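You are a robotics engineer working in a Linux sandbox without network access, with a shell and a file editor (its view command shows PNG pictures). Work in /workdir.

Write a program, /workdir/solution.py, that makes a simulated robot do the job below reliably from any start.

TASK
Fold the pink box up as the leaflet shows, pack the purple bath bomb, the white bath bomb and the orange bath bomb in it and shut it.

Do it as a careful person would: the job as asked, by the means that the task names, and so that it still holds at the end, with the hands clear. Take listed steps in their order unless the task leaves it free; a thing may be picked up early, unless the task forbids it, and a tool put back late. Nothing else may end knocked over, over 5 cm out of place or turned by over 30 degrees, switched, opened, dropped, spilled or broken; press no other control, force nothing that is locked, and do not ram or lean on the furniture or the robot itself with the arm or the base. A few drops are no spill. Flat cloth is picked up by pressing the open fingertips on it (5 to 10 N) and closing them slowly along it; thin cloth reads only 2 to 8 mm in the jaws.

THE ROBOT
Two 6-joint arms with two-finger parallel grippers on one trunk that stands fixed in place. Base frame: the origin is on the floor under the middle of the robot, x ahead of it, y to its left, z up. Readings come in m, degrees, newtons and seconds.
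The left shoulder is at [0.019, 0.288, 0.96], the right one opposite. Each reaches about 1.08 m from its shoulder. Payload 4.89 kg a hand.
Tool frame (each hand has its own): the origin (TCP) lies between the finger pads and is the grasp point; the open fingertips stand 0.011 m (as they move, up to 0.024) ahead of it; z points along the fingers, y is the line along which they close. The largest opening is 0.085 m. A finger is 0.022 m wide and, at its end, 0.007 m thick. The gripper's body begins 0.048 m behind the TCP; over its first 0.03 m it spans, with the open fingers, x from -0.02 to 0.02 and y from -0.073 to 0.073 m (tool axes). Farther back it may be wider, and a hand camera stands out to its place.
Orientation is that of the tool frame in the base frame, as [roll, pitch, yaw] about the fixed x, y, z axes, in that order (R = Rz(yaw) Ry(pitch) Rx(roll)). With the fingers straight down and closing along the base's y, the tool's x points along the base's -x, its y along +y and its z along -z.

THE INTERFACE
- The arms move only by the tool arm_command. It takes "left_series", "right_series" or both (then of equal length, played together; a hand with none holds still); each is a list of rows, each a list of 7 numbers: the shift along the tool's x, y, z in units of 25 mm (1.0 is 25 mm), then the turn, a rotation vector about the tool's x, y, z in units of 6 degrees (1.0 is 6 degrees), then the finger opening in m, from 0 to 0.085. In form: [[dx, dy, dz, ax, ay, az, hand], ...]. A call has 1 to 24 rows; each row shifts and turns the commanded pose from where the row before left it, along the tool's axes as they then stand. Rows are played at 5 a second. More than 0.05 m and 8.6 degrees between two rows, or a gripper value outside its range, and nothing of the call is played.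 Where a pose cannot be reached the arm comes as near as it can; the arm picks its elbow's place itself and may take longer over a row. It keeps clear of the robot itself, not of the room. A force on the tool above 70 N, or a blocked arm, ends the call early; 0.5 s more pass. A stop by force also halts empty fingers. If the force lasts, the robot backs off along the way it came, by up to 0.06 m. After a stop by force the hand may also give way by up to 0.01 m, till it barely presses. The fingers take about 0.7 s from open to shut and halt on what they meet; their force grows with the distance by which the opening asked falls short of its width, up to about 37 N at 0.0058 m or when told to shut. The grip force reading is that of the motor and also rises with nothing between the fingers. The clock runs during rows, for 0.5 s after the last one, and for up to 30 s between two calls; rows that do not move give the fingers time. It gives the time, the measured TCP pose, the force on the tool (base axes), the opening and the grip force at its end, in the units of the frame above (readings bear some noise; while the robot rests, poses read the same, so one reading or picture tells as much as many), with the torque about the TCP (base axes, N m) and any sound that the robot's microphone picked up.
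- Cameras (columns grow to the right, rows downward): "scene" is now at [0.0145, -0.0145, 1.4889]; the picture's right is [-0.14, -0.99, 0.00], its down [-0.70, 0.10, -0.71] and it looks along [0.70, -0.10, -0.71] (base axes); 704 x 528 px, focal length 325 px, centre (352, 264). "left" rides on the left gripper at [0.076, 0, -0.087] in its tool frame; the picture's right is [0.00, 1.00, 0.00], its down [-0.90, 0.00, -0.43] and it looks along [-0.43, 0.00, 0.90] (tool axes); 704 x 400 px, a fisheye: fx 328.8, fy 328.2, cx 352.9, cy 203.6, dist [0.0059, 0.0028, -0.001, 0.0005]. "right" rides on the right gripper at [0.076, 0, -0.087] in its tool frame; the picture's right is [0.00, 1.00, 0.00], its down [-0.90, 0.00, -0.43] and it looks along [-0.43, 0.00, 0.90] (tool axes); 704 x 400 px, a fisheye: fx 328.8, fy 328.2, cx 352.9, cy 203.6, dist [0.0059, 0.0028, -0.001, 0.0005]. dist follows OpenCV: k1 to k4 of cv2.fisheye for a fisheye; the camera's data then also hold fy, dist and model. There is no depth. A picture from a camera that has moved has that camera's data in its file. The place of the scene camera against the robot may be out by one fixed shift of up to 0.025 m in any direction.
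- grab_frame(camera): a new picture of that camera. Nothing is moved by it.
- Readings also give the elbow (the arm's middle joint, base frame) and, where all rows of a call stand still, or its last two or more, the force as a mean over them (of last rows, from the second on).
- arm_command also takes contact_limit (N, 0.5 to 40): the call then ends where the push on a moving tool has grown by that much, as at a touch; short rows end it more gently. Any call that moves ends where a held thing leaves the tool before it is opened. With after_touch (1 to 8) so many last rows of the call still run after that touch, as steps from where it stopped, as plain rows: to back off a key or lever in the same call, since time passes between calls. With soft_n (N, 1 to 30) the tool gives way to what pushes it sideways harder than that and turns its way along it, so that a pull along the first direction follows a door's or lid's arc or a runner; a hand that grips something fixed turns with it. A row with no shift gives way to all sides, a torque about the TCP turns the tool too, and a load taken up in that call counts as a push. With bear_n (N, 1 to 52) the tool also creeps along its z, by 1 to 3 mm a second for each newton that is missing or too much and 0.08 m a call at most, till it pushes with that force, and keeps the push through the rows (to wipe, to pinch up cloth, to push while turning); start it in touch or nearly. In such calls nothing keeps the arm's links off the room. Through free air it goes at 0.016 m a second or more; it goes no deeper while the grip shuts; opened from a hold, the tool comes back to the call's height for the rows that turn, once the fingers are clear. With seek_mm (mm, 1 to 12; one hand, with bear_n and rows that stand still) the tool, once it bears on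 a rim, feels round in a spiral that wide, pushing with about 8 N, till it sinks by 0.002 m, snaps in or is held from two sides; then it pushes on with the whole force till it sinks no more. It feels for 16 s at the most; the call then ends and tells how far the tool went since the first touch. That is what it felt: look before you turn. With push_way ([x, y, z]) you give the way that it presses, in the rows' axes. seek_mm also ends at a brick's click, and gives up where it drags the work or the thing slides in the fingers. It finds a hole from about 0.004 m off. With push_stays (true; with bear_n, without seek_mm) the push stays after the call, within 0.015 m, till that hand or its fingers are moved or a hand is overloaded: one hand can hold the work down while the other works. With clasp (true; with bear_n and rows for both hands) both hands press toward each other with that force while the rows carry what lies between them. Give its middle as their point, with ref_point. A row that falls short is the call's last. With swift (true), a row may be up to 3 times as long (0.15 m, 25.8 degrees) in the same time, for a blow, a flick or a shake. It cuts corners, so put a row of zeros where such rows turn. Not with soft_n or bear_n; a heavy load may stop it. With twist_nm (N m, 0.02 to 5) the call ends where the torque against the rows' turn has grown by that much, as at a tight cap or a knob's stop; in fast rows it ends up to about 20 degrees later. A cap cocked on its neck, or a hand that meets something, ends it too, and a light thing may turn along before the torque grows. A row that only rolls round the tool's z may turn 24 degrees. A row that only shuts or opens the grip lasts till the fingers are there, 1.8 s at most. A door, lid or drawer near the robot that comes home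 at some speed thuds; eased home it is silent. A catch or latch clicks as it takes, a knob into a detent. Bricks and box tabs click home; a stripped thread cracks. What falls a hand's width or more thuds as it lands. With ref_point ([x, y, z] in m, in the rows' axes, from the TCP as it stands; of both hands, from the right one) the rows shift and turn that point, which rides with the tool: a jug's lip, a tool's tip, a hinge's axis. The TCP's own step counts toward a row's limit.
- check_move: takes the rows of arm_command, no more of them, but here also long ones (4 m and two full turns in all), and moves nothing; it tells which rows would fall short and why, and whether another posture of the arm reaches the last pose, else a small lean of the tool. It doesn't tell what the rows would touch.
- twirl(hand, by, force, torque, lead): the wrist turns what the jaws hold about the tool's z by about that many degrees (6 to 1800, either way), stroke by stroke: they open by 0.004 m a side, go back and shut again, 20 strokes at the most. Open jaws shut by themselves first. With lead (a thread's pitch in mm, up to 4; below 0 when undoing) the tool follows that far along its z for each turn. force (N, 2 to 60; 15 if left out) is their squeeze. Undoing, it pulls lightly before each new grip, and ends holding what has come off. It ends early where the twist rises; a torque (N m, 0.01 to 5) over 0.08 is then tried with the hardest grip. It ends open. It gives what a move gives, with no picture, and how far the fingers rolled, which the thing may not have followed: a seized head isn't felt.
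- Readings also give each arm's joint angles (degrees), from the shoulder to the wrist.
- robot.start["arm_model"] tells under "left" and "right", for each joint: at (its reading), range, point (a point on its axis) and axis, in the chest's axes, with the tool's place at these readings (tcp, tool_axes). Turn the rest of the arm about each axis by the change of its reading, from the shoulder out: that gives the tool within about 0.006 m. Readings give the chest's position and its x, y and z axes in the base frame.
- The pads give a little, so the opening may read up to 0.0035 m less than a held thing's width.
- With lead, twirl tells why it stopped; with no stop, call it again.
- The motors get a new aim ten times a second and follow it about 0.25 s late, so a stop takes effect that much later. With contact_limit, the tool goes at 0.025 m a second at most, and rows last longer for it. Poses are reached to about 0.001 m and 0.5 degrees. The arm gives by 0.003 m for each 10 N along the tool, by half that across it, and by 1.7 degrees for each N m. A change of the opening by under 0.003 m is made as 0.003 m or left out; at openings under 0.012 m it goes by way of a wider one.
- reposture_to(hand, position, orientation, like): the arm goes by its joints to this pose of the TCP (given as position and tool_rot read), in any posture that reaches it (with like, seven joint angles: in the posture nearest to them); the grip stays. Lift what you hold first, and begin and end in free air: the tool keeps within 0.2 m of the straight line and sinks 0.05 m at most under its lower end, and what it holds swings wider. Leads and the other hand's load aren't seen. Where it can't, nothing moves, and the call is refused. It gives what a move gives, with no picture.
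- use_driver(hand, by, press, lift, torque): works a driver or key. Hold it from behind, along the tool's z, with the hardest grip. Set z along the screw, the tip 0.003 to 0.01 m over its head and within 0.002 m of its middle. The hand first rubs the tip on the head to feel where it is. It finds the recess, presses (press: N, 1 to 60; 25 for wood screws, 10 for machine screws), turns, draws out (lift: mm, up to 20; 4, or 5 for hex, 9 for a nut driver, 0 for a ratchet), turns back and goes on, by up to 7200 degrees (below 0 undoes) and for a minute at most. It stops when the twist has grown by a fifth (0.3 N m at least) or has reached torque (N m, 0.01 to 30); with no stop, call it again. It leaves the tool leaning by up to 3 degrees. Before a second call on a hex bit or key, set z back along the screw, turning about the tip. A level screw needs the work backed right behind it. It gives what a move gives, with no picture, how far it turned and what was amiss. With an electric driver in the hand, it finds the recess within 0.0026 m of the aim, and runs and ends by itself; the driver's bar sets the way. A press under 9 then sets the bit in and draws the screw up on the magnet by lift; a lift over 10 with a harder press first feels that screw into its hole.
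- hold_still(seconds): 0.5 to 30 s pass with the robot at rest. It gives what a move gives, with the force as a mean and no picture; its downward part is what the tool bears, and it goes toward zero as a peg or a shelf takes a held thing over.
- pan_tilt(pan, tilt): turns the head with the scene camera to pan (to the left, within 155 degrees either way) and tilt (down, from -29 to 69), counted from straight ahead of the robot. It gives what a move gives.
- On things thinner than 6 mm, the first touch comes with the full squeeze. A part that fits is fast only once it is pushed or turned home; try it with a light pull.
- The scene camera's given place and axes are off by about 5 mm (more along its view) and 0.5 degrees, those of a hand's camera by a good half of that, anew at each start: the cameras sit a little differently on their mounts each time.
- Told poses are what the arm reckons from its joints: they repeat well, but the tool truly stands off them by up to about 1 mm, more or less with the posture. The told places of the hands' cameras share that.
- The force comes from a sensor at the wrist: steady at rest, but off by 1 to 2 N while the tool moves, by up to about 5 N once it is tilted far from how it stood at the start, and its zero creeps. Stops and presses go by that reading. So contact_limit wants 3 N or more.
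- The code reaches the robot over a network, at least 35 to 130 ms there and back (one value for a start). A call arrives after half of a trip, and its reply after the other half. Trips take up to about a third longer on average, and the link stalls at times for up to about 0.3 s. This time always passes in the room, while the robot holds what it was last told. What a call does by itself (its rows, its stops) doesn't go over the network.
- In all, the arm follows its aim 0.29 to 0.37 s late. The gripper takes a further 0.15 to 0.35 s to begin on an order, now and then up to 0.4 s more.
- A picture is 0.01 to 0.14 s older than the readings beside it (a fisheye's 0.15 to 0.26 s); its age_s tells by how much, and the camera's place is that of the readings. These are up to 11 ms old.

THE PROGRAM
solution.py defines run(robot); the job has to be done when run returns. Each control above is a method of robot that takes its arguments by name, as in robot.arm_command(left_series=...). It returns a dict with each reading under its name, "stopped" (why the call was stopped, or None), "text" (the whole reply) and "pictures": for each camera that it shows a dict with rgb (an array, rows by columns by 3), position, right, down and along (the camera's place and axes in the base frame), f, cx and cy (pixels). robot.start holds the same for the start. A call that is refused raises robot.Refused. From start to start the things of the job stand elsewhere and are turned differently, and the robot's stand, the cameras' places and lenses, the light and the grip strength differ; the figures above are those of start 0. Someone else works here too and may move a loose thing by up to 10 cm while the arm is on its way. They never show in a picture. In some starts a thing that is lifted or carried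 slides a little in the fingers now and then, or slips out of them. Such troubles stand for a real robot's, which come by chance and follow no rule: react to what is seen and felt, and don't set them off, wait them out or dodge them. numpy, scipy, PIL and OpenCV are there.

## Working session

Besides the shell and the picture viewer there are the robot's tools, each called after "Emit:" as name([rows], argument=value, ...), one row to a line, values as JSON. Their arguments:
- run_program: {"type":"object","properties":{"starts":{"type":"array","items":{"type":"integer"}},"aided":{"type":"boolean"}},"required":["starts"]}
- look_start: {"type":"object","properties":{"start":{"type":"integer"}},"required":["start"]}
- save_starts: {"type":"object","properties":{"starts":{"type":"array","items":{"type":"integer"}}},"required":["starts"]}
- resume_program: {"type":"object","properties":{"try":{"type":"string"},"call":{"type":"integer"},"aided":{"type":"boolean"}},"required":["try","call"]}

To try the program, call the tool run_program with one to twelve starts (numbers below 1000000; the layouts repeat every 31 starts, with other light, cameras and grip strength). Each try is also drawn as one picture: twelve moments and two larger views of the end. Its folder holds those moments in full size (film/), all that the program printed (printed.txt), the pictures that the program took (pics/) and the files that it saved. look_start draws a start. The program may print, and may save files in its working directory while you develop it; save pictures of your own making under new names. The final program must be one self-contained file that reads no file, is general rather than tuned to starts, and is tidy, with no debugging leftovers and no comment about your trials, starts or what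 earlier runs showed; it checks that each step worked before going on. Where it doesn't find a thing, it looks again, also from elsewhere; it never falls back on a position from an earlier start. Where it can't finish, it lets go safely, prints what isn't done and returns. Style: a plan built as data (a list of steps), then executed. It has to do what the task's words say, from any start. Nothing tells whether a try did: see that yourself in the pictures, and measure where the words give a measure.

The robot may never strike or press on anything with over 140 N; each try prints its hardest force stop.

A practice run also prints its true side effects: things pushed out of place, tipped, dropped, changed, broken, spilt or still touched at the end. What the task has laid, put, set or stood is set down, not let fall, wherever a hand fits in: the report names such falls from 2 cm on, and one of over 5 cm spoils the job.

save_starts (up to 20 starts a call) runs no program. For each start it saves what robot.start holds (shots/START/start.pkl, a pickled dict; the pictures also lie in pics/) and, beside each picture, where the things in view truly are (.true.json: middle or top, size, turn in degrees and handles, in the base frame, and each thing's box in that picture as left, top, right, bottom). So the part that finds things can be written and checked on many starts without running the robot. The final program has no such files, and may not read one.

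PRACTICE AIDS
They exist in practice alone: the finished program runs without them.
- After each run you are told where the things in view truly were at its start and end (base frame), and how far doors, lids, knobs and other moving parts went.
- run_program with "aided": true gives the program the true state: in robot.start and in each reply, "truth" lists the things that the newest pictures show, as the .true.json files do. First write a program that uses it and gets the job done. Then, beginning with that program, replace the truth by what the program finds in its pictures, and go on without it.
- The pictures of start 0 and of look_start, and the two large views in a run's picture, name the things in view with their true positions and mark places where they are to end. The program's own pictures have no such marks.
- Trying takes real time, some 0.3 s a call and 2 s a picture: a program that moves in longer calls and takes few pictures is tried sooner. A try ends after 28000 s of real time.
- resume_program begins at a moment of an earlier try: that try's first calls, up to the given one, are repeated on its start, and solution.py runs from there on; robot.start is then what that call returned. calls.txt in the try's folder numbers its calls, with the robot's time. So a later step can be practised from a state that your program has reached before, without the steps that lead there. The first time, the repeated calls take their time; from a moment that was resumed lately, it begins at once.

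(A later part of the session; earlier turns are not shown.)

Emit:
run_program(starts=[6,8,9,2,4,17], aided=true)

```text
start 6: the program ran to its end; ended at 703 s after 289 calls; force stops 0; side effects: none; picture: runs/054_start6/film.png
truly, at the start (base frame, m): pink box middle [0.785, 0.145, 0.741], turned 30.0 degrees; purple bath bomb middle [0.801, -0.174, 0.75], turned -145.0 degrees; pink box inside top [0.784, 0.147, 0.743], turned 30.0 degrees; white bath bomb middle [0.7, -0.059, 0.751], turned -152.0 degrees; orange bath bomb middle [0.923, -0.106, 0.75], turned 166.0 degrees; pink box left lid wing middle [0.589, 0.288, 0.741], turned to 0.0 degrees (shut 90.0, open 0.0); pink box lid middle [0.674, 0.334, 0.741], turned to 0.0 degrees (shut 90.0, open 0.0); pink box lid flap middle [0.622, 0.423, 0.741], turned to 0.0 degrees (shut 90.0, open 0.0); pink box left back ear middle [0.636, 0.188, 0.741], turned to 0.0 degrees (shut 90.0, open 0.0); pink box back wall middle [0.728, 0.242, 0.741], turned to -0.0 degrees (shut 90.0, open 0.0); pink box right lid wing middle [0.756, 0.386, 0.741], turned to 0.0 degrees (shut 90.0, open 0.0); pink box right back ear middle [0.821, 0.296, 0.741], turned to 0.0 degrees (shut 90.0, open 0.0); pink box left side middle [0.693, 0.091, 0.741], turned to -0.0 degrees (shut 90.0, open 0.0); pink box right side middle [0.878, 0.2, 0.741], turned to -0.0 degrees (shut 90.0, open 0.0); pink box left front ear middle [0.75, -0.006, 0.741], turned to -0.0 degrees (shut 90.0, open 0.0)
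truly, at the end (base frame, m): pink box inside top [0.702, 0.144, 0.743], turned 8.0 degrees; pink box back wall middle [0.69, 0.228, 0.767], turned to 90.2 degrees (shut 90.0, open 0.0); pink box lid middle [0.701, 0.147, 0.789], turned to 92.4 degrees (shut 90.0, open 0.0); pink box left lid wing middle [0.625, 0.134, 0.769], turned to 87.9 degrees (shut 90.0, open 0.0); pink box left side middle [0.621, 0.131, 0.767], turned to 89.5 degrees (shut 90.0, open 0.0); pink box right side middle [0.783, 0.154, 0.767], turned to 90.0 degrees (shut 90.0, open 0.0)
truly, parts that move: pink box left lid wing turns from 90 (shut) to 0 (open) degrees: 0 at the start, 0 to 102.2 on the way, 87.9 at the end; pink box lid turns from 90 (shut) to 0 (open) degrees: 0 at the start, -0.4 to 92.4 on the way, 92.4 at the end; pink box lid flap turns from 90 (shut) to 0 (open) degrees: 0 at the start, 0 to 166.7 on the way, 99.7 at the end; pink box left back ear turns from 90 (shut) to 0 (open) degrees: 0 at the start, -30.5 to 152.9 on the way, 89.7 at the end; pink box back wall turns from 90 (shut) to 0 (open) degrees: -0 at the start, -0.2 to 90.5 on the way, 90.2 at the end; pink box right lid wing turns from 90 (shut) to 0 (open) degrees: 0 at the start, 0 to 154.7 on the way, 88 at the end; pink box right back ear turns from 90 (shut) to 0 (open) degrees: 0 at the start, -27.9 to 151 on the way, 89.7 at the end; pink box left side turns from 90 (shut) to 0 (open) degrees: -0 at the start, -0 to 147.4 on the way, 89.5 at the end
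The box is folded, packed and shut.

start 8: the program ran to its end; ended at 740 s after 302 calls; force stops 0; side effects: none; picture: runs/054_start8/film.png
truly, at the start (base frame, m): pink box middle [0.728, 0.19, 0.741], turned -44.0 degrees; purple bath bomb middle [0.543, 0.004, 0.75], turned -113.0 degrees; pink box inside top [0.73, 0.191, 0.743], turned -44.0 degrees; white bath bomb middle [0.524, -0.122, 0.751], turned 129.0 degrees; orange bath bomb middle [0.658, -0.095, 0.75], turned 0.0 degrees; pink box left back ear middle [0.729, 0.344, 0.741], turned to 0.0 degrees (shut 90.0, open 0.0); pink box left side middle [0.651, 0.264, 0.741], turned to -0.0 degrees (shut 90.0, open 0.0); pink box left lid wing middle [0.814, 0.417, 0.741], turned to 0.0 degrees (shut 90.0, open 0.0); pink box right front ear middle [0.727, 0.034, 0.741], turned to -0.0 degrees (shut 90.0, open 0.0); pink box left front ear middle [0.573, 0.183, 0.741], turned to -0.0 degrees (shut 90.0, open 0.0); pink box back wall middle [0.807, 0.27, 0.741], turned to -0.0 degrees (shut 90.0, open 0.0); pink box inner wall middle [0.61, 0.068, 0.741], turned to -0.0 degrees (shut 90.0, open 0.0); pink box wall top middle [0.63, 0.088, 0.741], turned to -0.0 degrees (shut 90.0, open 0.0); pink box lid middle [0.881, 0.347, 0.741], turned to 0.0 degrees (shut 90.0, open 0.0); pink box front wall middle [0.65, 0.109, 0.741], turned to -0.0 degrees (shut 90.0, open 0.0); pink box right side middle [0.805, 0.115, 0.741], turned to -0.0 degrees (shut 90.0, open 0.0)
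truly, at the end (base frame, m): pink box inside top [0.729, 0.003, 0.743], turned -14.0 degrees; pink box wall top middle [0.708, -0.08, 0.793], turned to 78.0 degrees (shut 90.0, open 0.0); pink box left front ear middle [0.657, -0.067, 0.767], turned to 89.6 degrees (shut 90.0, open 0.0); pink box front wall middle [0.708, -0.083, 0.767], turned to 89.6 degrees (shut 90.0, open 0.0); pink box inner wall middle [0.709, -0.076, 0.769], turned to 101.0 degrees (shut 90.0, open 0.0)
truly, parts that move: pink box left back ear turns from 90 (shut) to 0 (open) degrees: 0 at the start, -37.5 to 153 on the way, 89.8 at the end; pink box left side turns from 90 (shut) to 0 (open) degrees: -0 at the start, -0 to 149 on the way, 89.5 at the end; pink box left lid wing turns from 90 (shut) to 0 (open) degrees: 0 at the start, 0 to 102 on the way, 87.9 at the end; pink box right front ear turns from 90 (shut) to 0 (open) degrees: -0 at the start, -27.9 to 160.9 on the way, 89.6 at the end; pink box left front ear turns from 90 (shut) to 0 (open) degrees: -0 at the start, -37.6 to 155.1 on the way, 89.6 at the end; pink box back wall turns from 90 (shut) to 0 (open) degrees: -0 at the start, -1.9 to 90.5 on the way, 90.3 at the end; pink box inner wall turns from 90 (shut) to 0 (open) degrees: -0 at the start, -0 to 133.7 on the way, 101 at the end; pink box wall top turns from 90 (shut) to 0 (open) degrees: -0 at the start, -0.4 to 82.5 on the way, 78 at the end
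The box is folded, packed and shut.

start 9: the program ran to its end; ended at 696 s after 279 calls; force stops 0; side effects: none; picture: runs/054_start9/film.png
truly, at the start (base frame, m): pink box middle [0.763, 0.135, 0.741], turned -2.0 degrees; purple bath bomb middle [0.791, -0.183, 0.75], turned -126.0 degrees; pink box inside top [0.763, 0.137, 0.743], turned -2.0 degrees; white bath bomb middle [0.922, -0.153, 0.751], turned 119.0 degrees; orange bath bomb middle [0.956, 0.01, 0.75], turned 85.0 degrees; pink box left back ear middle [0.66, 0.251, 0.741], turned to 0.0 degrees (shut 90.0, open 0.0); pink box left side middle [0.656, 0.14, 0.741], turned to -0.0 degrees (shut 90.0, open 0.0); pink box left lid wing middle [0.675, 0.362, 0.741], turned to 0.0 degrees (shut 90.0, open 0.0); pink box back wall middle [0.767, 0.248, 0.741], turned to -0.0 degrees (shut 90.0, open 0.0); pink box lid middle [0.771, 0.354, 0.741], turned to 0.0 degrees (shut 90.0, open 0.0); pink box inner wall middle [0.756, -0.034, 0.741], turned to -0.0 degrees (shut 90.0, open 0.0); pink box left front ear middle [0.651, 0.027, 0.741], turned to -0.0 degrees (shut 90.0, open 0.0); pink box wall top middle [0.757, -0.006, 0.741], turned to -0.0 degrees (shut 90.0, open 0.0); pink box right back ear middle [0.874, 0.243, 0.741], turned to 0.0 degrees (shut 90.0, open 0.0); pink box lid flap middle [0.776, 0.457, 0.741], turned to 0.0 degrees (shut 90.0, open 0.0); pink box front wall middle [0.758, 0.023, 0.741], turned to -0.0 degrees (shut 90.0, open 0.0)
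truly, at the end (base frame, m): pink box inside top [0.733, 0.102, 0.743], turned 1.0 degrees; pink box back wall middle [0.732, 0.187, 0.767], turned to 90.4 degrees (shut 90.0, open 0.0); pink box left lid wing middle [0.656, 0.101, 0.769], turned to 87.9 degrees (shut 90.0, open 0.0); pink box left side middle [0.652, 0.099, 0.767], turned to 89.5 degrees (shut 90.0, open 0.0); pink box lid middle [0.733, 0.105, 0.789], turned to 92.2 degrees (shut 90.0, open 0.0)
truly, parts that move: pink box left back ear turns from 90 (shut) to 0 (open) degrees: 0 at the start, -36.2 to 152.4 on the way, 89.9 at the end; pink box left side turns from 90 (shut) to 0 (open) degrees: -0 at the start, -0 to 148.7 on the way, 89.5 at the end; pink box left lid wing turns from 90 (shut) to 0 (open) degrees: 0 at the start, 0 to 101.6 on the way, 87.9 at the end; pink box back wall turns from 90 (shut) to 0 (open) degrees: -0 at the start, -0.2 to 90.5 on the way, 90.4 at the end; pink box lid turns from 90 (shut) to 0 (open) degrees: 0 at the start, -0.4 to 92.2 on the way, 92.2 at the end; pink box inner wall turns from 90 (shut) to 0 (open) degrees: -0 at the start, -0 to 135.4 on the way, 98.4 at the end; pink box left front ear turns from 90 (shut) to 0 (open) degrees: -0 at the start, -36.2 to 155.5 on the way, 89.6 at the end; pink box wall top turns from 90 (shut) to 0 (open) degrees: -0 at the start, -0.3 to 82.1 on the way, 80.7 at the end
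The box is folded, packed and shut.

start 2: the program ran to its end; ended at 774 s after 322 calls; force stops 0; side effects: none; picture: runs/054_start2/film.png
truly, at the start (base frame, m): pink box middle [0.859, 0.227, 0.741], turned -2.0 degrees; purple bath bomb middle [0.772, -0.13, 0.75], turned 161.0 degrees; pink box inside top [0.859, 0.228, 0.743], turned -2.0 degrees; white bath bomb middle [0.904, -0.148, 0.751], turned -137.0 degrees; orange bath bomb middle [0.966, -0.069, 0.75], turned 169.0 degrees; pink box left back ear middle [0.756, 0.342, 0.741], turned to 0.0 degrees (shut 90.0, open 0.0); pink box left side middle [0.752, 0.23, 0.741], turned to -0.0 degrees (shut 90.0, open 0.0); pink box left lid wing middle [0.769, 0.452, 0.741], turned to 0.0 degrees (shut 90.0, open 0.0); pink box left front ear middle [0.749, 0.118, 0.741], turned to -0.0 degrees (shut 90.0, open 0.0); pink box back wall middle [0.863, 0.339, 0.741], turned to -0.0 degrees (shut 90.0, open 0.0); pink box lid middle [0.866, 0.446, 0.741], turned to 0.0 degrees (shut 90.0, open 0.0)
truly, at the end (base frame, m): pink box inside top [0.786, 0.025, 0.743], turned -1.0 degrees
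truly, parts that move: pink box left back ear turns from 90 (shut) to 0 (open) degrees: 0 at the start, -44 to 154.1 on the way, 89.9 at the end; pink box left side turns from 90 (shut) to 0 (open) degrees: -0 at the start, -0 to 150.6 on the way, 89.5 at the end; pink box left lid wing turns from 90 (shut) to 0 (open) degrees: 0 at the start, 0 to 102.2 on the way, 87.9 at the end; pink box left front ear turns from 90 (shut) to 0 (open) degrees: -0 at the start, -44 to 155.9 on the way, 89.6 at the end; pink box back wall turns from 90 (shut) to 0 (open) degrees: -0 at the start, -0.5 to 90.5 on the way, 90.4 at the end; pink box lid turns from 90 (shut) to 0 (open) degrees: 0 at the start, -0.4 to 92.1 on the way, 92.1 at the end; pink box right back ear turns from 90 (shut) to 0 (open) degrees: 0 at the start, -26.9 to 143 on the way, 89.9 at the end; pink box right lid wing turns from 90 (shut) to 0 (open) degrees: 0 at the start, 0 to 153.9 on the way, 91.6 at the end
The box is folded, packed and shut.

start 4: the program ran to its end; ended at 610 s after 242 calls; force stops 0; side effects: none; picture: runs/054_start4/film.png
truly, at the start (base frame, m): pink box middle [0.736, 0.061, 0.741], turned -8.0 degrees; purple bath bomb middle [0.901, -0.149, 0.75], turned -99.0 degrees; pink box inside top [0.736, 0.063, 0.743], turned -8.0 degrees; white bath bomb middle [0.783, -0.317, 0.751], turned -136.0 degrees; orange bath bomb middle [0.822, -0.231, 0.75], turned 84.0 degrees; pink box left back ear middle [0.645, 0.187, 0.741], turned to 0.0 degrees (shut 90.0, open 0.0); pink box left side middle [0.63, 0.076, 0.741], turned to -0.0 degrees (shut 90.0, open 0.0); pink box back wall middle [0.751, 0.172, 0.741], turned to -0.0 degrees (shut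 90.0, open 0.0); pink box left lid wing middle [0.67, 0.295, 0.741], turned to 0.0 degrees (shut 90.0, open 0.0); pink box left front ear middle [0.614, -0.036, 0.741], turned to -0.0 degrees (shut 90.0, open 0.0); pink box lid middle [0.766, 0.278, 0.741], turned to 0.0 degrees (shut 90.0, open 0.0); pink box front wall middle [0.72, -0.05, 0.741], turned to -0.0 degrees (shut 90.0, open 0.0); pink box inner wall middle [0.713, -0.107, 0.741], turned to -0.0 degrees (shut 90.0, open 0.0); pink box wall top middle [0.717, -0.079, 0.741], turned to -0.0 degrees (shut 90.0, open 0.0); pink box right back ear middle [0.857, 0.157, 0.741], turned to 0.0 degrees (shut 90.0, open 0.0); pink box right side middle [0.842, 0.047, 0.741], turned to -0.0 degrees (shut 90.0, open 0.0)
truly, at the end (base frame, m): pink box inside top [0.723, 0.063, 0.743], turned -5.0 degrees; pink box back wall middle [0.73, 0.147, 0.767], turned to 90.4 degrees (shut 90.0, open 0.0)
truly, parts that move: pink box left back ear turns from 90 (shut) to 0 (open) degrees: 0 at the start, -35 to 153.9 on the way, 89.9 at the end; pink box left side turns from 90 (shut) to 0 (open) degrees: -0 at the start, -0 to 148.4 on the way, 89.5 at the end; pink box back wall turns from 90 (shut) to 0 (open) degrees: -0 at the start, -0.2 to 90.5 on the way, 90.4 at the end; pink box left lid wing turns from 90 (shut) to 0 (open) degrees: 0 at the start, 0 to 100.8 on the way, 87.9 at the end; pink box left front ear turns from 90 (shut) to 0 (open) degrees: -0 at the start, -35.1 to 157.1 on the way, 89.6 at the end; pink box lid turns from 90 (shut) to 0 (open) degrees: 0 at the start, -0.4 to 92.1 on the way, 92.1 at the end; pink box front wall turns from 90 (shut) to 0 (open) degrees: -0 at the start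, -3 to 90.5 on the way, 89.5 at the end; pink box inner wall turns from 90 (shut) to 0 (open) degrees: -0 at the start, -0 to 134.4 on the way, 97.7 at the end
The box is folded, packed and shut.

start 17: the program ran to its end; ended at 794 s after 310 calls; force stops 0; side effects: none; picture: runs/054_start17/film.png
truly, at the start (base frame, m): pink box middle [0.78, 0.194, 0.741], turned -30.0 degrees; purple bath bomb middle [0.668, -0.111, 0.75], turned 120.0 degrees; pink box inside top [0.781, 0.196, 0.743], turned -30.0 degrees; white bath bomb middle [0.815, -0.081, 0.751], turned -9.0 degrees; orange bath bomb middle [0.579, -0.035, 0.75], turned 62.0 degrees; pink box left back ear middle [0.744, 0.345, 0.741], turned to 0.0 degrees (shut 90.0, open 0.0); pink box left side middle [0.688, 0.248, 0.741], turned to 0.0 degrees (shut 90.0, open 0.0); pink box left lid wing middle [0.809, 0.435, 0.741], turned to 0.0 degrees (shut 90.0, open 0.0); pink box back wall middle [0.837, 0.291, 0.741], turned to -0.0 degrees (shut 90.0, open 0.0); pink box lid middle [0.891, 0.384, 0.741], turned to -0.0 degrees (shut 90.0, open 0.0); pink box left front ear middle [0.631, 0.151, 0.741], turned to -0.0 degrees (shut 90.0, open 0.0); pink box front wall middle [0.723, 0.097, 0.741], turned to -0.0 degrees (shut 90.0, open 0.0); pink box right back ear middle [0.929, 0.237, 0.741], turned to 0.0 degrees (shut 90.0, open 0.0); pink box inner wall middle [0.694, 0.048, 0.741], turned to -0.0 degrees (shut 90.0, open 0.0); pink box lid flap middle [0.943, 0.472, 0.741], turned to 0.0 degrees (shut 90.0, open 0.0); pink box wall top middle [0.709, 0.072, 0.741], turned to -0.0 degrees (shut 90.0, open 0.0)
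truly, at the end (base frame, m): pink box inside top [0.626, 0.073, 0.743], turned -40.0 degrees; pink box left lid wing middle [0.566, 0.123, 0.769], turned to 87.9 degrees (shut 90.0, open 0.0); pink box left side middle [0.562, 0.124, 0.767], turned to 89.6 degrees (shut 90.0, open 0.0); pink box back wall middle [0.68, 0.138, 0.767], turned to 90.4 degrees (shut 90.0, open 0.0)
truly, parts that move: pink box left back ear turns from 90 (shut) to 0 (open) degrees: 0 at the start, -40.6 to 154.4 on the way, 90 at the end; pink box left side turns from 90 (shut) to 0 (open) degrees: 0 at the start, 0 to 149.7 on the way, 89.6 at the end; pink box left lid wing turns from 90 (shut) to 0 (open) degrees: 0 at the start, 0 to 101.3 on the way, 87.9 at the end; pink box back wall turns from 90 (shut) to 0 (open) degrees: -0 at the start, -2.4 to 90.5 on the way, 90.4 at the end; pink box lid turns from 90 (shut) to 0 (open) degrees: -0 at the start, -0.4 to 92.1 on the way, 92.1 at the end; pink box left front ear turns from 90 (shut) to 0 (open) degrees: -0 at the start, -40.6 to 155.4 on the way, 89.6 at the end; pink box front wall turns from 90 (shut) to 0 (open) degrees: -0 at the start, -1.2 to 90.6 on the way, 89.5 at the end; pink box right back ear turns from 90 (shut) to 0 (open) degrees: 0 at the start, -27.9 to 162 on the way, 93 at the end
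The box is folded, packed and shut.
```

```bash
cd /workdir; ./sm 54; cp -r src dev/src_054
```

```text
#### 054_start17 The box is folded, packed and shut.
   1  (call 22)  * slide to [0.7296 0.1836 0.7394] -45.24999999999999
   1  (call 22)  * slide to [0.7252 0.183  0.7394] -46.44515084028315
   3  (call 74) !! Retry the far back ear stands at only 67 degrees
   9  (call 153)  * slide to [0.6229 0.0739 0.7394] -40.249999999999986
   9  (call 153)  * see left BAD mis0.129 @(0.623,0.074,0.7394,-40.2) err[-3.9 -41.6 -0.6]-0.10 ns:89 fs:90 nbe:89 nfe:89 fbe:92 ffe:89 FW:89 wt:82 iw:97 cpu0.5
   9  (call 153)  * slide to [0.6123 0.0631 0.7394] -40.22375395705451
   794s == end real 1263s {'ns': 89.6, 'nw': 87.9, 'nbe': 90.0, 'BW': 90.4}
#### 054_start2 The box is folded, packed and shut.
   1  (call 22)  * slide to [0.7785 0.1566 0.7398] -0.49999999999998757
   1  (call 22)  * see left BAD mis0.047 @(0.778,0.157,0.7398,-0.5) err[-22.8 -16.9 -0.2]-0.19  cpu0.2
   1  (call 22)  * slide to [0.7709 0.1511 0.7398] -0.5386113580345936
   6  (call 110)  * slide to [0.7796 0.1546 0.7398] -0.5000000000000071
   9  (call 165)  * slide to [0.7868 0.025  0.7398] -0.500000000000011
   9  (call 165)  * see left BAD mis0.121 @(0.787,0.025,0.7398,-0.5) err[-9.0 -39.2 -0.2]-3.04 ns:89 fs:89 nbe:87/89 nfe:89 fbe:80/82 ffe:89 FW:90 wt:82/80 iw:97/99 cp
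   9  (call 165)  * slide to [0.784  0.0084 0.7398] -1.633387520011429
   9  (call 165)  * slide to [0.7823 0.0246 0.7398] -1.5324882779834785
   774s == end real 1227s {'nbe': 89.9}
#### 054_start4 The box is folded, packed and shut.
   610s == end real 1008s {'nbe': 89.9, 'BW': 90.4}
#### 054_start6 The box is folded, packed and shut.
   1  (call 22)  * slide to [0.706  0.1452 0.7397] 4.999999999999989
   1  (call 22)  * see left BAD mis0.133 @(0.706,0.145,0.7397,5.0) err[-40.4 8.3 -0.3]-12.41  cpu0.2
   1  (call 22)  * slide to [0.6852 0.1435 0.7397] -1.338208455440384
   1  (call 22)  * see left BAD mis0.100 @(0.685,0.143,0.7397,-1.3) err[-34.5 0.5 -0.3]-10.01  cpu0.2
   1  (call 22)  * slide to [0.6991 0.144  0.7397] 3.0335883064503886
   703s == end real 1060s {'ns': 89.5, 'fs': 90.0, 'nw': 87.9, 'fw': 88.0, 'nbe': 89.7, 'fbe': 89.7, 'BW': 90.2, 'lid': 92.4}
#### 054_start8 The box is folded, packed and shut.
   9  (call 124)  * slide to [0.7234 0.0031 0.7395] -14.75
   9  (call 124)  * see left BAD mis0.312 @(0.723,0.003,0.7395,-14.8) err[69.5 -30.5 -0.5]20.30 ns:88/90 fs:89/90 nbe:87/88 nfe:89 fbe:84/86 ffe:89 FW:89 wt:82 iw:97 c
   9  (call 124)  * slide to [ 0.7428 -0.03    0.7395] -4.602480665927615
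   9  (call 124)  * see left BAD mis0.246 @(0.743,-0.030,0.7395,-4.6) err[58.0 -10.2 -0.5]19.04 ns:89/90 fs:89 nbe:88 nfe:89 fbe:85/86 ffe:89 FW:90 wt:82/80 iw:97/99 c
   9  (call 124)  * slide to [0.7383 0.003  0.7395] -10.356019416940068
   9  (call 124)  * slide to [0.722  0.0029 0.7395] -15.041359286518194
   9  (call 124)  * slide to [0.7194 0.0024 0.7395] -15.755388445735075
   9  (call 124) !! Trouble the box does not slide along
   740s == end real 1189s {'nbe': 89.8, 'nfe': 89.6, 'FW': 89.6, 'wt': 78.0, 'iw': 101.0}
#### 054_start9 The box is folded, packed and shut.
   1  (call 22)  * slide to [0.7421 0.0948 0.7391] -0.24999999999999645
   696s == end real 1115s {'ns': 89.5, 'nw': 87.9, 'nbe': 89.9, 'fbe': 89.9, 'BW': 90.4, 'lid': 92.2}
```

View /workdir/runs/054_start17/film.png

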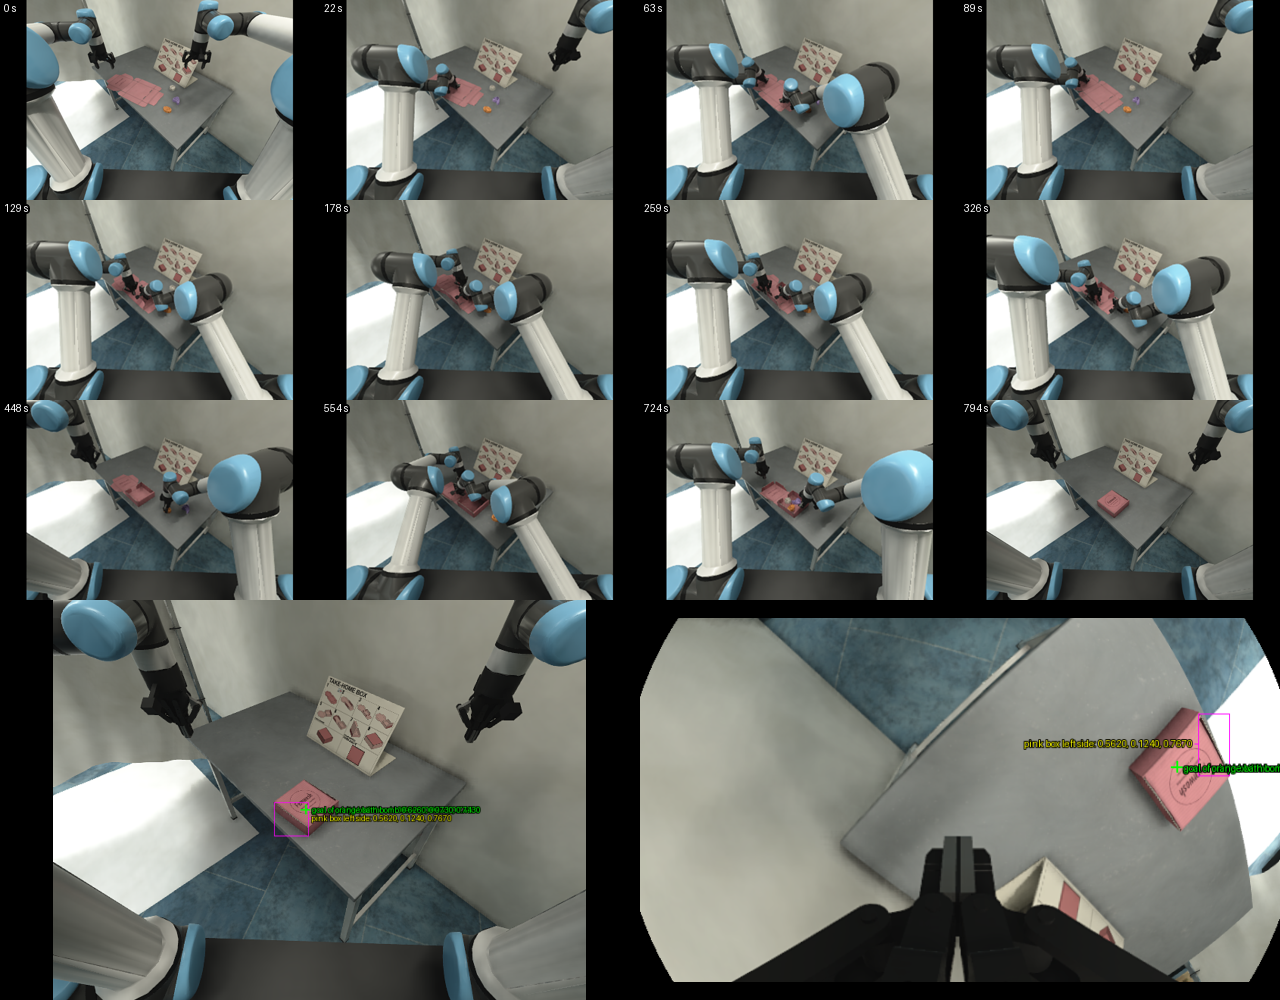

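```bash
cd /workdir; for s in 2 4 6 8 9 17; do echo "## $s"; grep -E "^== (1[0-6]|8|9) |see left ok" runs/054_start$s/log.txt | awk '/^== 11/{p=1} /^== 12/{p=0} p' | tail -1 | cut -c1-220; grep -E "see left" runs/054_start$s/log.txt | tail -1 | cut -c1-220; done; ./lg 054_start8 124 175 | cut -c1-200
```

```text
## 2
 * see left ok mis0.000 @(0.784,0.026,0.7398,-0.9) err[-1.3 1.1 -0.2]-0.28 ns:89 fs:89 nw:45/47 fw:90/92 flap:100/99 nbe:88 nfe:89 fbe:81 ffe:89 FW:91 wt:82/80 iw:97/100 cpu0.8
 * see left ok mis0.000 @(0.786,0.023,0.7398,-1.0) err[0.4 -1.0 -0.2]0.00 ns:90 fs:90 nw:86/88 fw:90/92 flap:95/99 nbe:89 nfe:89 fbe:83/90 ffe:89 FW:91 wt:82/80 iw:97/100 BW:90 lid:94/92 cpu0.9
## 4
 * see left ok mis0.000 @(0.722,0.063,0.7399,-4.9) err[-0.8 0.4 -0.1]0.03 ns:90 fs:90 nw:46/47 fw:90/91 flap:101/99 nbe:88 nfe:89 fbe:87 ffe:89 FW:91 wt:82 iw:97 cpu1.0
 * see left ok mis0.000 @(0.722,0.058,0.7399,-5.0) err[-0.2 -2.7 -0.1]-0.07 ns:91/90 fs:90 nw:86/88 fw:90/91 flap:95/99 nbe:90 nfe:89 fbe:88/90 ffe:89 FW:92 wt:82 iw:97 BW:89 lid:93 cpu0.9
## 6
 * see left ok mis0.000 @(0.702,0.145,0.7397,8.1) err[0.9 0.5 -0.3]0.19 ns:90 fs:90 nw:45/48 fw:91/92 flap:101/100 nbe:88 nfe:89 fbe:85/86 ffe:89 FW:91 wt:82 iw:97 cpu1.0
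 * see left ok mis0.000 @(0.703,0.141,0.7397,8.2) err[0.4 -1.5 -0.3]0.17 ns:91/90 fs:90 nw:86/88 fw:90/88 flap:95/100 nbe:89 nfe:89 fbe:88/90 ffe:89 FW:91 wt:82 iw:97 BW:89/90 lid:88/92 cpu1.0
## 8
 * see left ok mis0.000 @(0.728,0.005,0.7395,-13.5) err[-0.4 2.3 -0.5]0.17 ns:89 fs:89 nw:45/47 fw:90/91 flap:100/98 nbe:88 nfe:89 fbe:86 ffe:89 FW:90 wt:82/78 iw:97/101 cpu0.9
 * see left ok mis0.000 @(0.729,0.002,0.7395,-13.8) err[0.7 0.4 -0.5]0.08 ns:90 fs:90 nw:86/88 fw:90/91 flap:95/98 nbe:90 nfe:89 fbe:88/90 ffe:89 FW:90 wt:82/78 iw:97/101 BW:90 lid:93 cpu0.8
## 9
 * see left ok mis0.000 @(0.733,0.103,0.7391,1.0) err[-0.6 0.3 -0.9]-0.05 ns:89 fs:90 nw:46/47 fw:91/92 flap:102/99 nbe:88 nfe:89 fbe:88 ffe:89 FW:92 wt:82 iw:97/98 cpu0.9
 * see left ok mis0.000 @(0.734,0.098,0.7391,1.2) err[0.0 -2.4 -0.9]0.11 ns:91/90 fs:91/90 nw:86/88 fw:90/92 flap:95/99 nbe:89 nfe:89 fbe:89/90 ffe:89 FW:92 wt:82/81 iw:97/98 BW:89/90 lid:92 cpu0.9
## 17
 * see left ok mis0.000 @(0.625,0.074,0.7394,-39.6) err[-0.3 0.6 -0.6]0.05 ns:89 fs:90 nw:46/48 fw:90/92 flap:101/99 nbe:89 nfe:89 fbe:94 ffe:89 FW:91 wt:82 iw:97 cpu0.8
 * see left ok mis0.000 @(0.624,0.070,0.7394,-39.8) err[0.1 -1.5 -0.6]-0.08 ns:91/90 fs:91 nw:86/88 fw:90/92 flap:95/99 nbe:90 nfe:89 fbe:94/93 ffe:89 FW:91 wt:82 iw:97 BW:90 lid:93 cpu0.8
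#### /workdir/runs/054_start8
== 9 crease the near wing (call 124, real 525s)
  125 330s travel<park r[249.7 -520.4 318.1] F[0.1 -0.0 0.3] g0
  126 333s travel<park l[-233.1 12.8 313.7] F[1.0 -0.2 -0.3] g0
  127 337s view<find r[154.5 -232.9 112.9] F[0.5 -0.2 0.3] g0
 * bombs p[-13 -264]e[79 -9] w[67 -368]e[3 -3] o[145 -259]e[-1 -1]
 * pick orange az0 lean0 w43
  129 339s travel<pick r[145.1 -259.4 36.7] F[0.5 -0.5 0.2] g54
  130 341s pick<set_aside r[145.5 -259.7 6.0] F[0.1 -0.0 0.5] g54
  131 343s pick<set_aside r[145.5 -259.7 4.1] F[0.0 0.1 0.6] g43
 * carry to [210.5 -322.0 0.0] az35
  132 345s carry<set_aside r[210.2 -322.1 42.3] F[-0.4 0.3 -0.2] g43
  133 348s set_down<set_aside l[-233.3 12.6 313.5] F[-0.0 0.5 0.0] g0 r[210.3 -322.0 4.2] F[-0.3 -0.1 1.6] g43  TOUCH2r
  134 350s set_down<set_aside r[210.2 -322.1 5.6] F[-0.2 -0.3 0.3] g52
  135 351s set_down<set_aside r[210.3 -322.0 35.6] F[-0.0 -0.3 0.0] g52
  136 354s travel<park r[248.3 -519.6 315.8] F[0.1 0.1 0.0] g0
 * slide to [0.7234 0.0031 0.7395] -14.75
  137 357s travel<press l[-10.0 189.7 74.9] F[0.1 -0.4 0.8] g0 r[-0.1 -82.7 129.5] F[0.2 -0.4 -0.4] g0
  138 361s press<slide l[-9.7 189.9 12.3] F[-0.1 0.3 1.2] g0 r[0.9 -82.4 65.0] F[0.1 -0.3 0.2] g0
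  139 362s press<slide l[-9.2 190.4 7.2] F[-1.9 -1.7 9.7] g0 r[0.4 -82.7 56.5] F[-0.0 -0.3 2.0] g0
  140 363s press<slide l[-9.3 190.3 7.3] F[0.2 0.6 9.5] g0 r[0.5 -82.7 56.4] F[-0.3 -1.2 8.9] g0
  141 366s slide<place l[31.7 24.4 7.5] F[-1.6 4.3 11.1] g0 r[166.3 -213.7 52.2] F[0.2 -0.6 0.2] g0 box[54.7 -117.6]7.0
  142 367s slide<place l[-10.5 189.8 21.6] F[0.6 1.0 0.4] g0 r[0.6 -82.5 71.5] F[-0.4 -0.9 0.0] g0 box[-54.5 52.7]-20.3
  143 370s travel<park r[-65.0 -392.2 315.0] F[-0.2 0.1 0.5] g0 box[-54.6 52.8]-20.3
  144 373s view<look l[9.4 79.8 180.5] F[-0.1 0.1 0.1] g0 box[-54.6 52.7]-20.3
 * see left BAD mis0.312 @(0.723,0.003,0.7395,-14.8) err[69.5 -30.5 -0.5]20.30 ns:88/90 fs:89/90 nbe:87/88 nfe:89 fbe:84/86 ffe:89 FW:89 wt:82 iw:97 cpu0.6
 * see left ok mis0.000 @(0.684,0.069,0.7395,-35.0) err[-0.4 1.4 -0.5]0.01 ns:89/90 fs:89 nbe:88 nfe:89 fbe:85/86 ffe:89 FW:90 wt:82 iw:97 cpu0.7
  146 377s travel<park l[-269.3 166.1 315.0] F[0.9 -0.2 -0.2] g0
 * slide to [ 0.7428 -0.03    0.7395] -4.602480665927615
  147 380s travel<press l[-10.2 189.8 74.6] F[-0.8 0.1 0.6] g0 r[1.3 -83.1 127.2] F[-0.0 -0.6 -0.4] g0
  148 384s press<slide l[-9.8 189.8 12.9] F[0.4 -0.6 1.5] g0 r[0.0 -83.2 64.5] F[0.3 -0.2 -0.3] g0
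  149 385s press<slide l[-9.2 190.5 7.2] F[-0.8 -0.3 10.1] g0 r[-0.7 -83.1 56.4] F[-0.2 -0.9 2.3] g0
  150 386s press<slide l[-9.1 190.6 7.3] F[2.4 -0.8 10.7] g0 r[-0.7 -82.8 56.2] F[-0.4 -1.5 9.5] g0
  151 388s slide<place l[0.4 113.2 7.3] F[-1.5 3.8 9.9] g0 r[146.1 -119.7 51.8] F[0.2 -0.8 0.2] g0 box[46.4 -48.2]11.3 wt:80 iw:99
  152 390s slide<place l[-10.2 190.1 22.1] F[-0.2 0.1 0.3] g0 r[-0.6 -83.0 70.9] F[-0.3 -1.0 -0.3] g0 box[-51.5 28.7]-19.1
  153 392s travel<park r[-156.8 -344.6 314.1] F[0.0 -0.1 -0.1] g0 box[-51.5 28.6]-19.0
  154 395s view<look l[10.4 80.3 181.1] F[0.4 -0.1 0.5] g0 box[-51.5 28.6]-19.0
 * see left BAD mis0.246 @(0.743,-0.030,0.7395,-4.6) err[58.0 -10.2 -0.5]19.04 ns:89/90 fs:89 nbe:88 nfe:89 fbe:85/86 ffe:89 FW:90 wt:82/80 iw:97/99 cpu0.6
 * see left ok mis0.000 @(0.694,0.003,0.7395,-23.5) err[-0.5 0.6 -0.5]0.10 ns:89 fs:89 nbe:88 nfe:89 fbe:85 ffe:89 FW:90 wt:82/80 iw:97/99 cpu0.6
  156 399s travel<park l[-265.6 272.8 315.7] F[0.4 -0.5 0.2] g0
 * slide to [0.7383 0.003  0.7395] -10.356019416940068
  157 402s travel<press l[-9.0 189.6 76.1] F[-0.1 -1.3 0.5] g0 r[-0.5 -83.0 126.3] F[-0.0 -0.2 -0.3] g0
  158 405s press<slide l[-10.1 189.6 11.8] F[-0.1 -0.5 0.9] g0 r[0.3 -83.0 65.0] F[0.1 -0.1 -0.3] g0
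  159 406s press<slide l[-9.9 189.8 7.3] F[-1.2 -0.8 9.2] g0 r[0.2 -83.0 57.6] F[-0.0 -0.2 3.1] g0
  160 407s press<slide l[-9.9 189.8 7.3] F[-1.5 -0.8 10.2] g0 r[0.2 -82.7 57.2] F[-0.7 -0.7 8.6] g0
  161 409s slide<place l[-11.5 199.9 7.3] F[0.8 -0.1 10.8] g0 r[60.0 -63.7 55.4] F[-3.2 -3.4 5.9] g0 box[37.3 17.5]11.0 ffe:90 FW:90 wt:79 iw:100
  162 410s slide<place l[-10.6 189.7 21.4] F[0.1 0.5 0.6] g0 r[0.5 -83.0 72.3] F[-0.6 -0.5 -0.7] g0 box[-3.8 0.9]-2.0 FW:90
  163 413s travel<park r[-110.2 -389.2 315.6] F[-0.4 0.1 0.1] g0 box[-3.9 0.8]-2.0
  164 416s view<look l[10.7 80.5 181.0] F[0.9 -0.3 -0.1] g0 box[-3.9 0.9]-2.0
 * see left ok mis0.000 @(0.735,0.005,0.7395,-12.3) err[-0.1 0.8 -0.5]0.11 ns:89 fs:89 nbe:88 nfe:89 fbe:86 ffe:89 FW:90 wt:82/79 iw:97/100 cpu0.5
  166 419s travel<park l[-245.2 309.9 316.2] F[0.5 -0.6 -0.5] g0
 * slide to [0.722  0.0029 0.7395] -15.041359286518194
  167 422s travel<press l[-9.0 190.3 75.9] F[-0.2 -0.4 0.4] g0 r[-1.7 -82.9 126.3] F[-0.2 -0.4 -0.4] g0
  168 425s press<slide l[-10.0 190.5 12.8] F[0.6 0.1 1.3] g0 r[-0.3 -83.4 64.5] F[-0.2 -0.2 -0.6] g0
  169 426s press<slide l[-9.9 190.3 7.2] F[-1.4 -0.4 7.9] g0 r[0.9 -82.9 58.6] F[-0.4 -0.3 6.0] g0
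  170 427s press<slide l[-9.9 190.3 7.2] F[1.2 -0.0 9.3] g0 r[0.9 -82.8 58.4] F[-1.0 -0.6 8.2] g0
  171 428s slide<place l[-11.5 187.3 7.4] F[2.6 3.8 10.3] g0 r[-15.0 -88.4 56.5] F[2.3 -1.7 3.9] g0 box[-2.1 -2.2]-0.6
  172 430s slide<place l[-10.6 190.5 21.3] F[0.1 -0.2 0.3] g0 r[0.2 -83.3 73.3] F[-0.3 0.0 -0.8] g0 box[8.8 3.0]2.1
  173 433s travel<park r[-61.9 -392.2 315.5] F[-0.2 0.0 0.0] g0 box[8.9 3.0]2.2
  174 435s view<look l[11.1 80.8 181.5] F[0.1 -0.2 0.6] g0 box[8.8 3.0]2.1
 * see left ok mis0.000 @(0.731,0.005,0.7395,-12.7) err[-0.3 1.1 -0.5]0.22 ns:89 fs:89 nbe:88 nfe:89 fbe:86 ffe:89 FW:90 wt:82/79 iw:97/100 cpu0.5
```

```bash
cd /workdir; for s in 2 4 6 8 9 17; do echo "## $s"; awk '/^  [0-9]+ /{c=$1} /bombs/{print c, $0}' runs/054_start$s/log.txt | cut -c1-130; done; ls runs/054_start8; ./lg 054_start17 58 90 | cut -c1-190
```

```text
## 2
 == 0 find the blank and the bath bombs (call 0, real 0s)
20  * bombs p[-74 -351]e[0 9] w[55 -370]e[-4 3] o[113 -290]e[-5 2]
242  * bombs p[-52 -227]parte[8 10] w[119 -170]e[-4 3] o[178 -91]e[-5 2]
244  * bombs p[-57 -232]e[3 5] w[119 -170]e[-4 3] o[178 -91]e[-5 2]
255  * bombs p[40 -5]e[3 -3] w[119 -172]e[-3 -0] o[178 -91]e[-5 2]
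257  * bombs p[41 -5]e[4 -3] w[118 -173]e[-4 -0] o[178 -91]e[-5 2]
267  * bombs p[40 -5]e[4 -3] w[-3 55]e[-3 -1] o[177 -91]e[-5 2]
269  * bombs p[40 -5]e[4 -3] w[-3 55]e[-3 -1] o[180 -93]e[-2 -0]
271  * bombs p[40 -5]e[4 -3] w[-3 55]e[-3 -1] o[180 -93]e[-2 -0]
280  * bombs p[40 -5]e[4 -3] w[2 58]e[2 2] o[104 -199]e[-2 0]
291  * bombs p[40 -5]e[4 -3] w[-3 57]e[-3 1] o[-39 -15]e[-2 1]
## 4
 == 0 find the blank and the bath bombs (call 0, real 0s)
20  * bombs p[185 -185]e[-7 1] w[97 -368]e[-1 -0] o[123 -278]e[-2 -0]
175  * bombs p[189 -195]e[-8 2] w[92 -374]e[-1 -0] o[123 -285]e[-2 -0]
186  * bombs p[43 -16]e[-6 5] w[93 -373]e[-1 -0] o[123 -281]e[-2 3]
188  * bombs p[43 -16]e[-6 5] w[91 -375]e[-3 -1] o[123 -281]e[-2 3]
199  * bombs p[43 -16]e[-6 5] w[-4 51]e[-3 -3] o[123 -281]e[-2 3]
201  * bombs p[40 -5]e[-7 16] w[-4 51]e[-3 -3] o[123 -284]e[-2 0]
212  * bombs p[42 -16]e[-6 5] w[-5 51]e[-4 -2] o[-42 -15]e[1 0]
## 6
 == 0 find the blank and the bath bombs (call 0, real 0s)
20  * bombs p[-150 -274]e[-4 7] w[-179 -133]e[0 -2] o[-13 -284]e[-3 1]
23  * bombs p[-150 -272]e[-4 8] w[-181 -130]e[-3 0] o[-13 -284]e[-3 1]
211  * bombs p[50 -323]e[-4 7] w[-33 -399]e[-1 -1] o[180 -279]e[-3 1]
222  * bombs p[44 -16]e[4 5] w[-34 -399]e[-1 -1] o[180 -280]e[-3 1]
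224  * bombs p[44 -16]e[4 5] w[-34 -398]e[-2 0] o[180 -280]e[-3 1]
235  * bombs p[44 -16]e[4 4] w[-1 58]e[-2 2] o[180 -280]e[-3 1]
237  * bombs p[44 -16]e[4 4] w[-1 58]e[-2 2] o[181 -279]e[-2 1]
239  * bombs p[44 -16]e[4 4] w[-1 58]e[-2 2] o[181 -280]e[-2 1]
248  * bombs p[48 -5]e[6 16] w[-1 58]e[-2 2] o[140 -285]e[-2 1]
259  * bombs p[44 -17]e[4 4] w[0 58]e[-1 2] o[-42 -15]e[-2 1]
## 8
 == 0 find the blank and the bath bombs (call 0, real 0s)
20  * bombs p[-11 -265]e[-6 2] w[72 -366]e[3 -3] o[148 -253]e[2 -1]
127  * bombs p[-13 -264]e[79 -9] w[67 -368]e[3 -3] o[145 -259]e[-1 -1]
186  * bombs p[-274 -49]e[-6 2] w[-170 -171]e[2 -2] o[-18 -201]e[3 -1]
234  * bombs p[-271 -53]e[-6 2] w[-167 -171]e[2 -0] o[-14 -202]e[3 -1]
245  * bombs p[45 -18]e[-3 5] w[-168 -170]e[2 -0] o[-17 -200]e[1 1]
247  * bombs p[45 -18]e[-3 5] w[-170 -172]e[-1 -1] o[-18 -201]e[-0 -0]
258  * bombs p[45 -18]e[-3 4] w[-4 51]e[-4 -2] o[-16 -200]e[2 0]
260  * bombs p[45 -18]e[-3 4] w[-3 56]e[-2 3] o[-19 -202]e[-1 -1]
271  * bombs p[46 -18]e[-3 4] w[-4 52]e[-4 -1] o[-39 -15]e[0 1]
## 9
 == 0 find the blank and the bath bombs (call 0, real 0s)
20  * bombs p[36 -312]e[-7 4] w[171 -281]e[-2 -0] o[196 -117]e[-3 -1]
185  * bombs p[47 -283]e[-6 4] w[182 -259]e[-2 -0] o[218 -98]e[-3 -1]
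196  * bombs p[31 -3]e[-6 -2] w[181 -262]e[-1 -3] o[217 -98]e[-3 -1]
198  * bombs p[31 -3]e[-6 -2] w[181 -261]e[-1 -2] o[219 -100]e[-1 -3]
209  * bombs p[31 -3]e[-6 -2] w[0 51]e[-2 -1] o[219 -100]e[-1 -3]
211  * bombs p[31 -3]e[-6 -2] w[0 51]e[-2 -1] o[219 -100]e[-1 -3]
213  * bombs p[31 -3]e[-6 -2] w[0 51]e[-2 -1] o[217 -98]e[-3 -1]
215  * bombs p[31 -3]e[-6 -2] w[0 51]e[-2 -1] o[217 -98]e[-3 -1]
217  * bombs p[31 -3]e[-6 -2] w[0 51]e[-2 -1] o[218 -98]e[-3 -1]
219  * bombs p[30 -3]e[-8 -2] w[0 51]e[-2 -1] o[219 -98]e[-2 -1]
221  * bombs p[30 -3]e[-8 -2] w[0 51]e[-2 -1] o[219 -98]e[-2 -1]
223  * bombs p[30 -3]e[-8 -2] w[0 51]e[-2 -1] o[217 -98]e[-3 -2]
225  * bombs p[30 -3]e[-8 -2] w[0 51]e[-2 -1] o[217 -98]e[-3 -2]
227  * bombs p[30 -3]e[-8 -2] w[0 51]e[-2 -1] o[217 -98]e[-3 -1]
229  * bombs p[30 -3]e[-8 -2] w[0 51]e[-2 -1] o[219 -98]e[-2 -1]
238  * bombs p[31 -3]e[-7 -2] w[4 51]e[2 -1] o[135 -201]e[-2 -0]
249  * bombs p[31 -3]e[-6 -2] w[-1 51]e[-2 -1] o[-39 -15]e[-1 0]
## 17
 == 0 find the blank and the bath bombs (call 0, real 0s)
20  * bombs p[60 -315]e[4 3] w[170 -218]e[1 1] o[-59 -298]e[-1 2]
156  * bombs p[171 -244]e[3 1] w[252 -121]e[1 1] o[53 -256]e[1 0]
166  * bombs p[164 -346]e[6 1] w[253 -123]e[-0 -1] o[52 -259]e[-2 -1]
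242  * bombs p[134 -213]e[4 2] w[245 0]e[-0 -1] o[8 -206]e[-4 4]
253  * bombs p[40 -4]e[1 -6] w[245 3]e[-0 -1] o[13 -203]e[-0 2]
255  * bombs p[40 -4]e[1 -6] w[244 0]e[-3 -2] o[13 -203]e[-0 2]
266  * bombs p[39 -4]e[0 -6] w[-1 51]e[-3 -3] o[12 -203]e[-0 1]
268  * bombs p[39 -4]e[0 -6] w[-1 51]e[-3 -3] o[13 -206]e[-2 -1]
279  * bombs p[39 -5]e[1 -5] w[-1 51]e[-3 -3] o[-38 -15]e[-0 1]
calls.txt
dev.pkl
film
film.png
log.txt
pics
printed.txt
solution.py
#### /workdir/runs/054_start17
  58 140s wait<fold l[-50.9 9.0 24.3] F[-5.8 0.8 7.4] g0 r[0.5 -0.9 5.9] F[4.2 -1.0 40.4] g0 ns:150 nbe:-41 nfe:-41
  59 143s fold<action l[-119.3 9.0 92.8] F[-0.5 0.6 -1.1] g0 ns:89 nbe:-20 nfe:-20
  60 147s view<look l[10.9 89.5 180.1] F[0.3 -0.4 -0.6] g0
 * see left ok mis0.000 @(0.732,0.182,0.7394,-45.8) err[-0.7 -0.3 -0.6]-0.02 ns:89 nbe:-15/-20 nfe:-14/-20 cpu0.7
== 2 fold up the far side (call 61, real 223s)
  62 151s travel<travel l[145.4 9.0 93.3] F[0.1 0.9 -0.6] g0
  63 152s meet_edge<prise l[146.1 10.2 7.1] F[-0.4 1.3 -0.9] g0
  64 154s meet_edge<prise l[146.4 10.0 3.5] F[0.5 2.1 2.7] g0
  65 155s meet_edge<prise l[137.8 9.5 3.3] F[12.9 1.2 3.3] g0
  66 156s meet_edge<prise l[136.3 10.1 3.3] F[15.7 3.0 3.1] g0
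  67 160s prise<fold l[108.9 10.5 45.2] F[16.8 -0.4 16.8] g0 box[-3.9 0.0]0.6 fs:56
  68 161s prise<fold l[118.2 10.0 54.4] F[-0.2 0.8 -0.6] g0 box[-3.9 0.0]0.6 fs:25
  69 162s fold<action l[147.4 9.7 44.7] F[-0.1 0.6 -0.8] g0
  70 167s fold<action l[53.9 10.0 28.4] F[7.0 -2.5 12.3] g0 fs:143 fbe:-17 ffe:-17
  71 178s wait<fold l[52.8 10.1 26.5] F[5.5 -0.6 8.3] g0 r[0.5 -0.7 5.8] F[-5.3 -1.8 40.1] g0 box[1.0 0.7]0.9 fs:147 fbe:-28 ffe:-28
  72 181s fold<action l[118.8 10.3 93.8] F[0.1 0.4 -1.1] g0 box[1.0 0.7]0.9 fs:87 fbe:-13 ffe:-13
  73 184s view<look l[10.5 91.2 181.1] F[0.1 -0.6 0.0] g0 box[1.0 0.7]0.9
 * see left ok mis0.000 @(0.729,0.185,0.7394,-45.0) err[-0.5 -0.2 -0.6]-0.12 ns:88 fs:87 nbe:-17/-20 nfe:-14/-20 fbe:-14 ffe:-14 cpu0.7
== 3 fold in the far back ear (call 74, real 277s)
  75 189s travel<travel l[146.0 116.4 89.6] F[-0.6 0.8 0.1] g12
  76 190s fold_ear<action l[146.2 118.2 13.5] F[0.1 0.8 -0.3] g12
  77 194s fold_ear<action l[93.8 126.0 18.8] F[0.4 1.3 -0.5] g60 fs:91 fbe:42
  78 198s fold_ear<action l[71.8 74.8 19.3] F[18.4 32.1 -14.1] g34 box[-1.3 -7.8]-2.8 fs:92 fbe:108
  79 204s fold_ear<action l[74.9 73.2 20.1] F[14.1 25.8 -5.3] g28 box[-1.5 -8.8]-3.4 fbe:110
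  80 207s fold_ear<action l[71.6 118.7 90.2] F[0.4 0.9 -0.7] g34 box[-1.7 -3.2]-1.7 fs:87 fbe:67
  81 211s view<look l[10.4 91.1 181.4] F[0.9 0.4 -0.5] g0 box[-1.7 -3.2]-1.7
 * see left ok mis0.000 @(0.726,0.184,0.7394,-46.7) err[0.0 -0.2 -0.6]-0.08 ns:88 fs:87 nbe:-19 nfe:-14/-20 fbe:67 ffe:-14 cpu0.7
!! Retry the far back ear stands at only 67 degrees
== 3 fold in the far back ear (call 82, real 321s)
  83 216s travel<travel l[145.9 117.3 90.4] F[-1.0 0.8 0.0] g12
  84 217s fold_ear<action l[146.7 118.5 13.1] F[0.0 1.3 0.5] g12
  85 221s fold_ear<action l[94.1 125.3 19.2] F[-0.4 1.3 -0.6] g60
  86 224s fold_ear<action l[69.6 65.1 22.8] F[1.4 4.4 -0.8] g34 fs:93 fbe:137
  87 228s fold_ear<action l[76.6 63.7 22.0] F[-0.8 -0.7 1.4] g15 r[1.2 2.2 6.0] F[-1.4 -2.0 4.7] g0 fs:96 fbe:162 stopped in row 13 (left hand): the held thing left the tool
  88 230s fold_ear<action r[1.4 2.5 5.6] F[-4.5 -4.6 42.0] g0 fbe:161
  89 236s fold_ear<action l[71.2 117.3 90.4] F[-0.4 0.3 -0.6] g34 fs:87 fbe:94
  90 240s view<look l[9.7 89.6 181.7] F[0.7 0.6 -0.7] g0
 * see left ok mis0.000 @(0.727,0.185,0.7394,-46.1) err[-0.4 -0.6 -0.6]-0.07 ns:88 fs:87 nbe:-20 nfe:-14/-20 fbe:94 ffe:-14 cpu0.7
```

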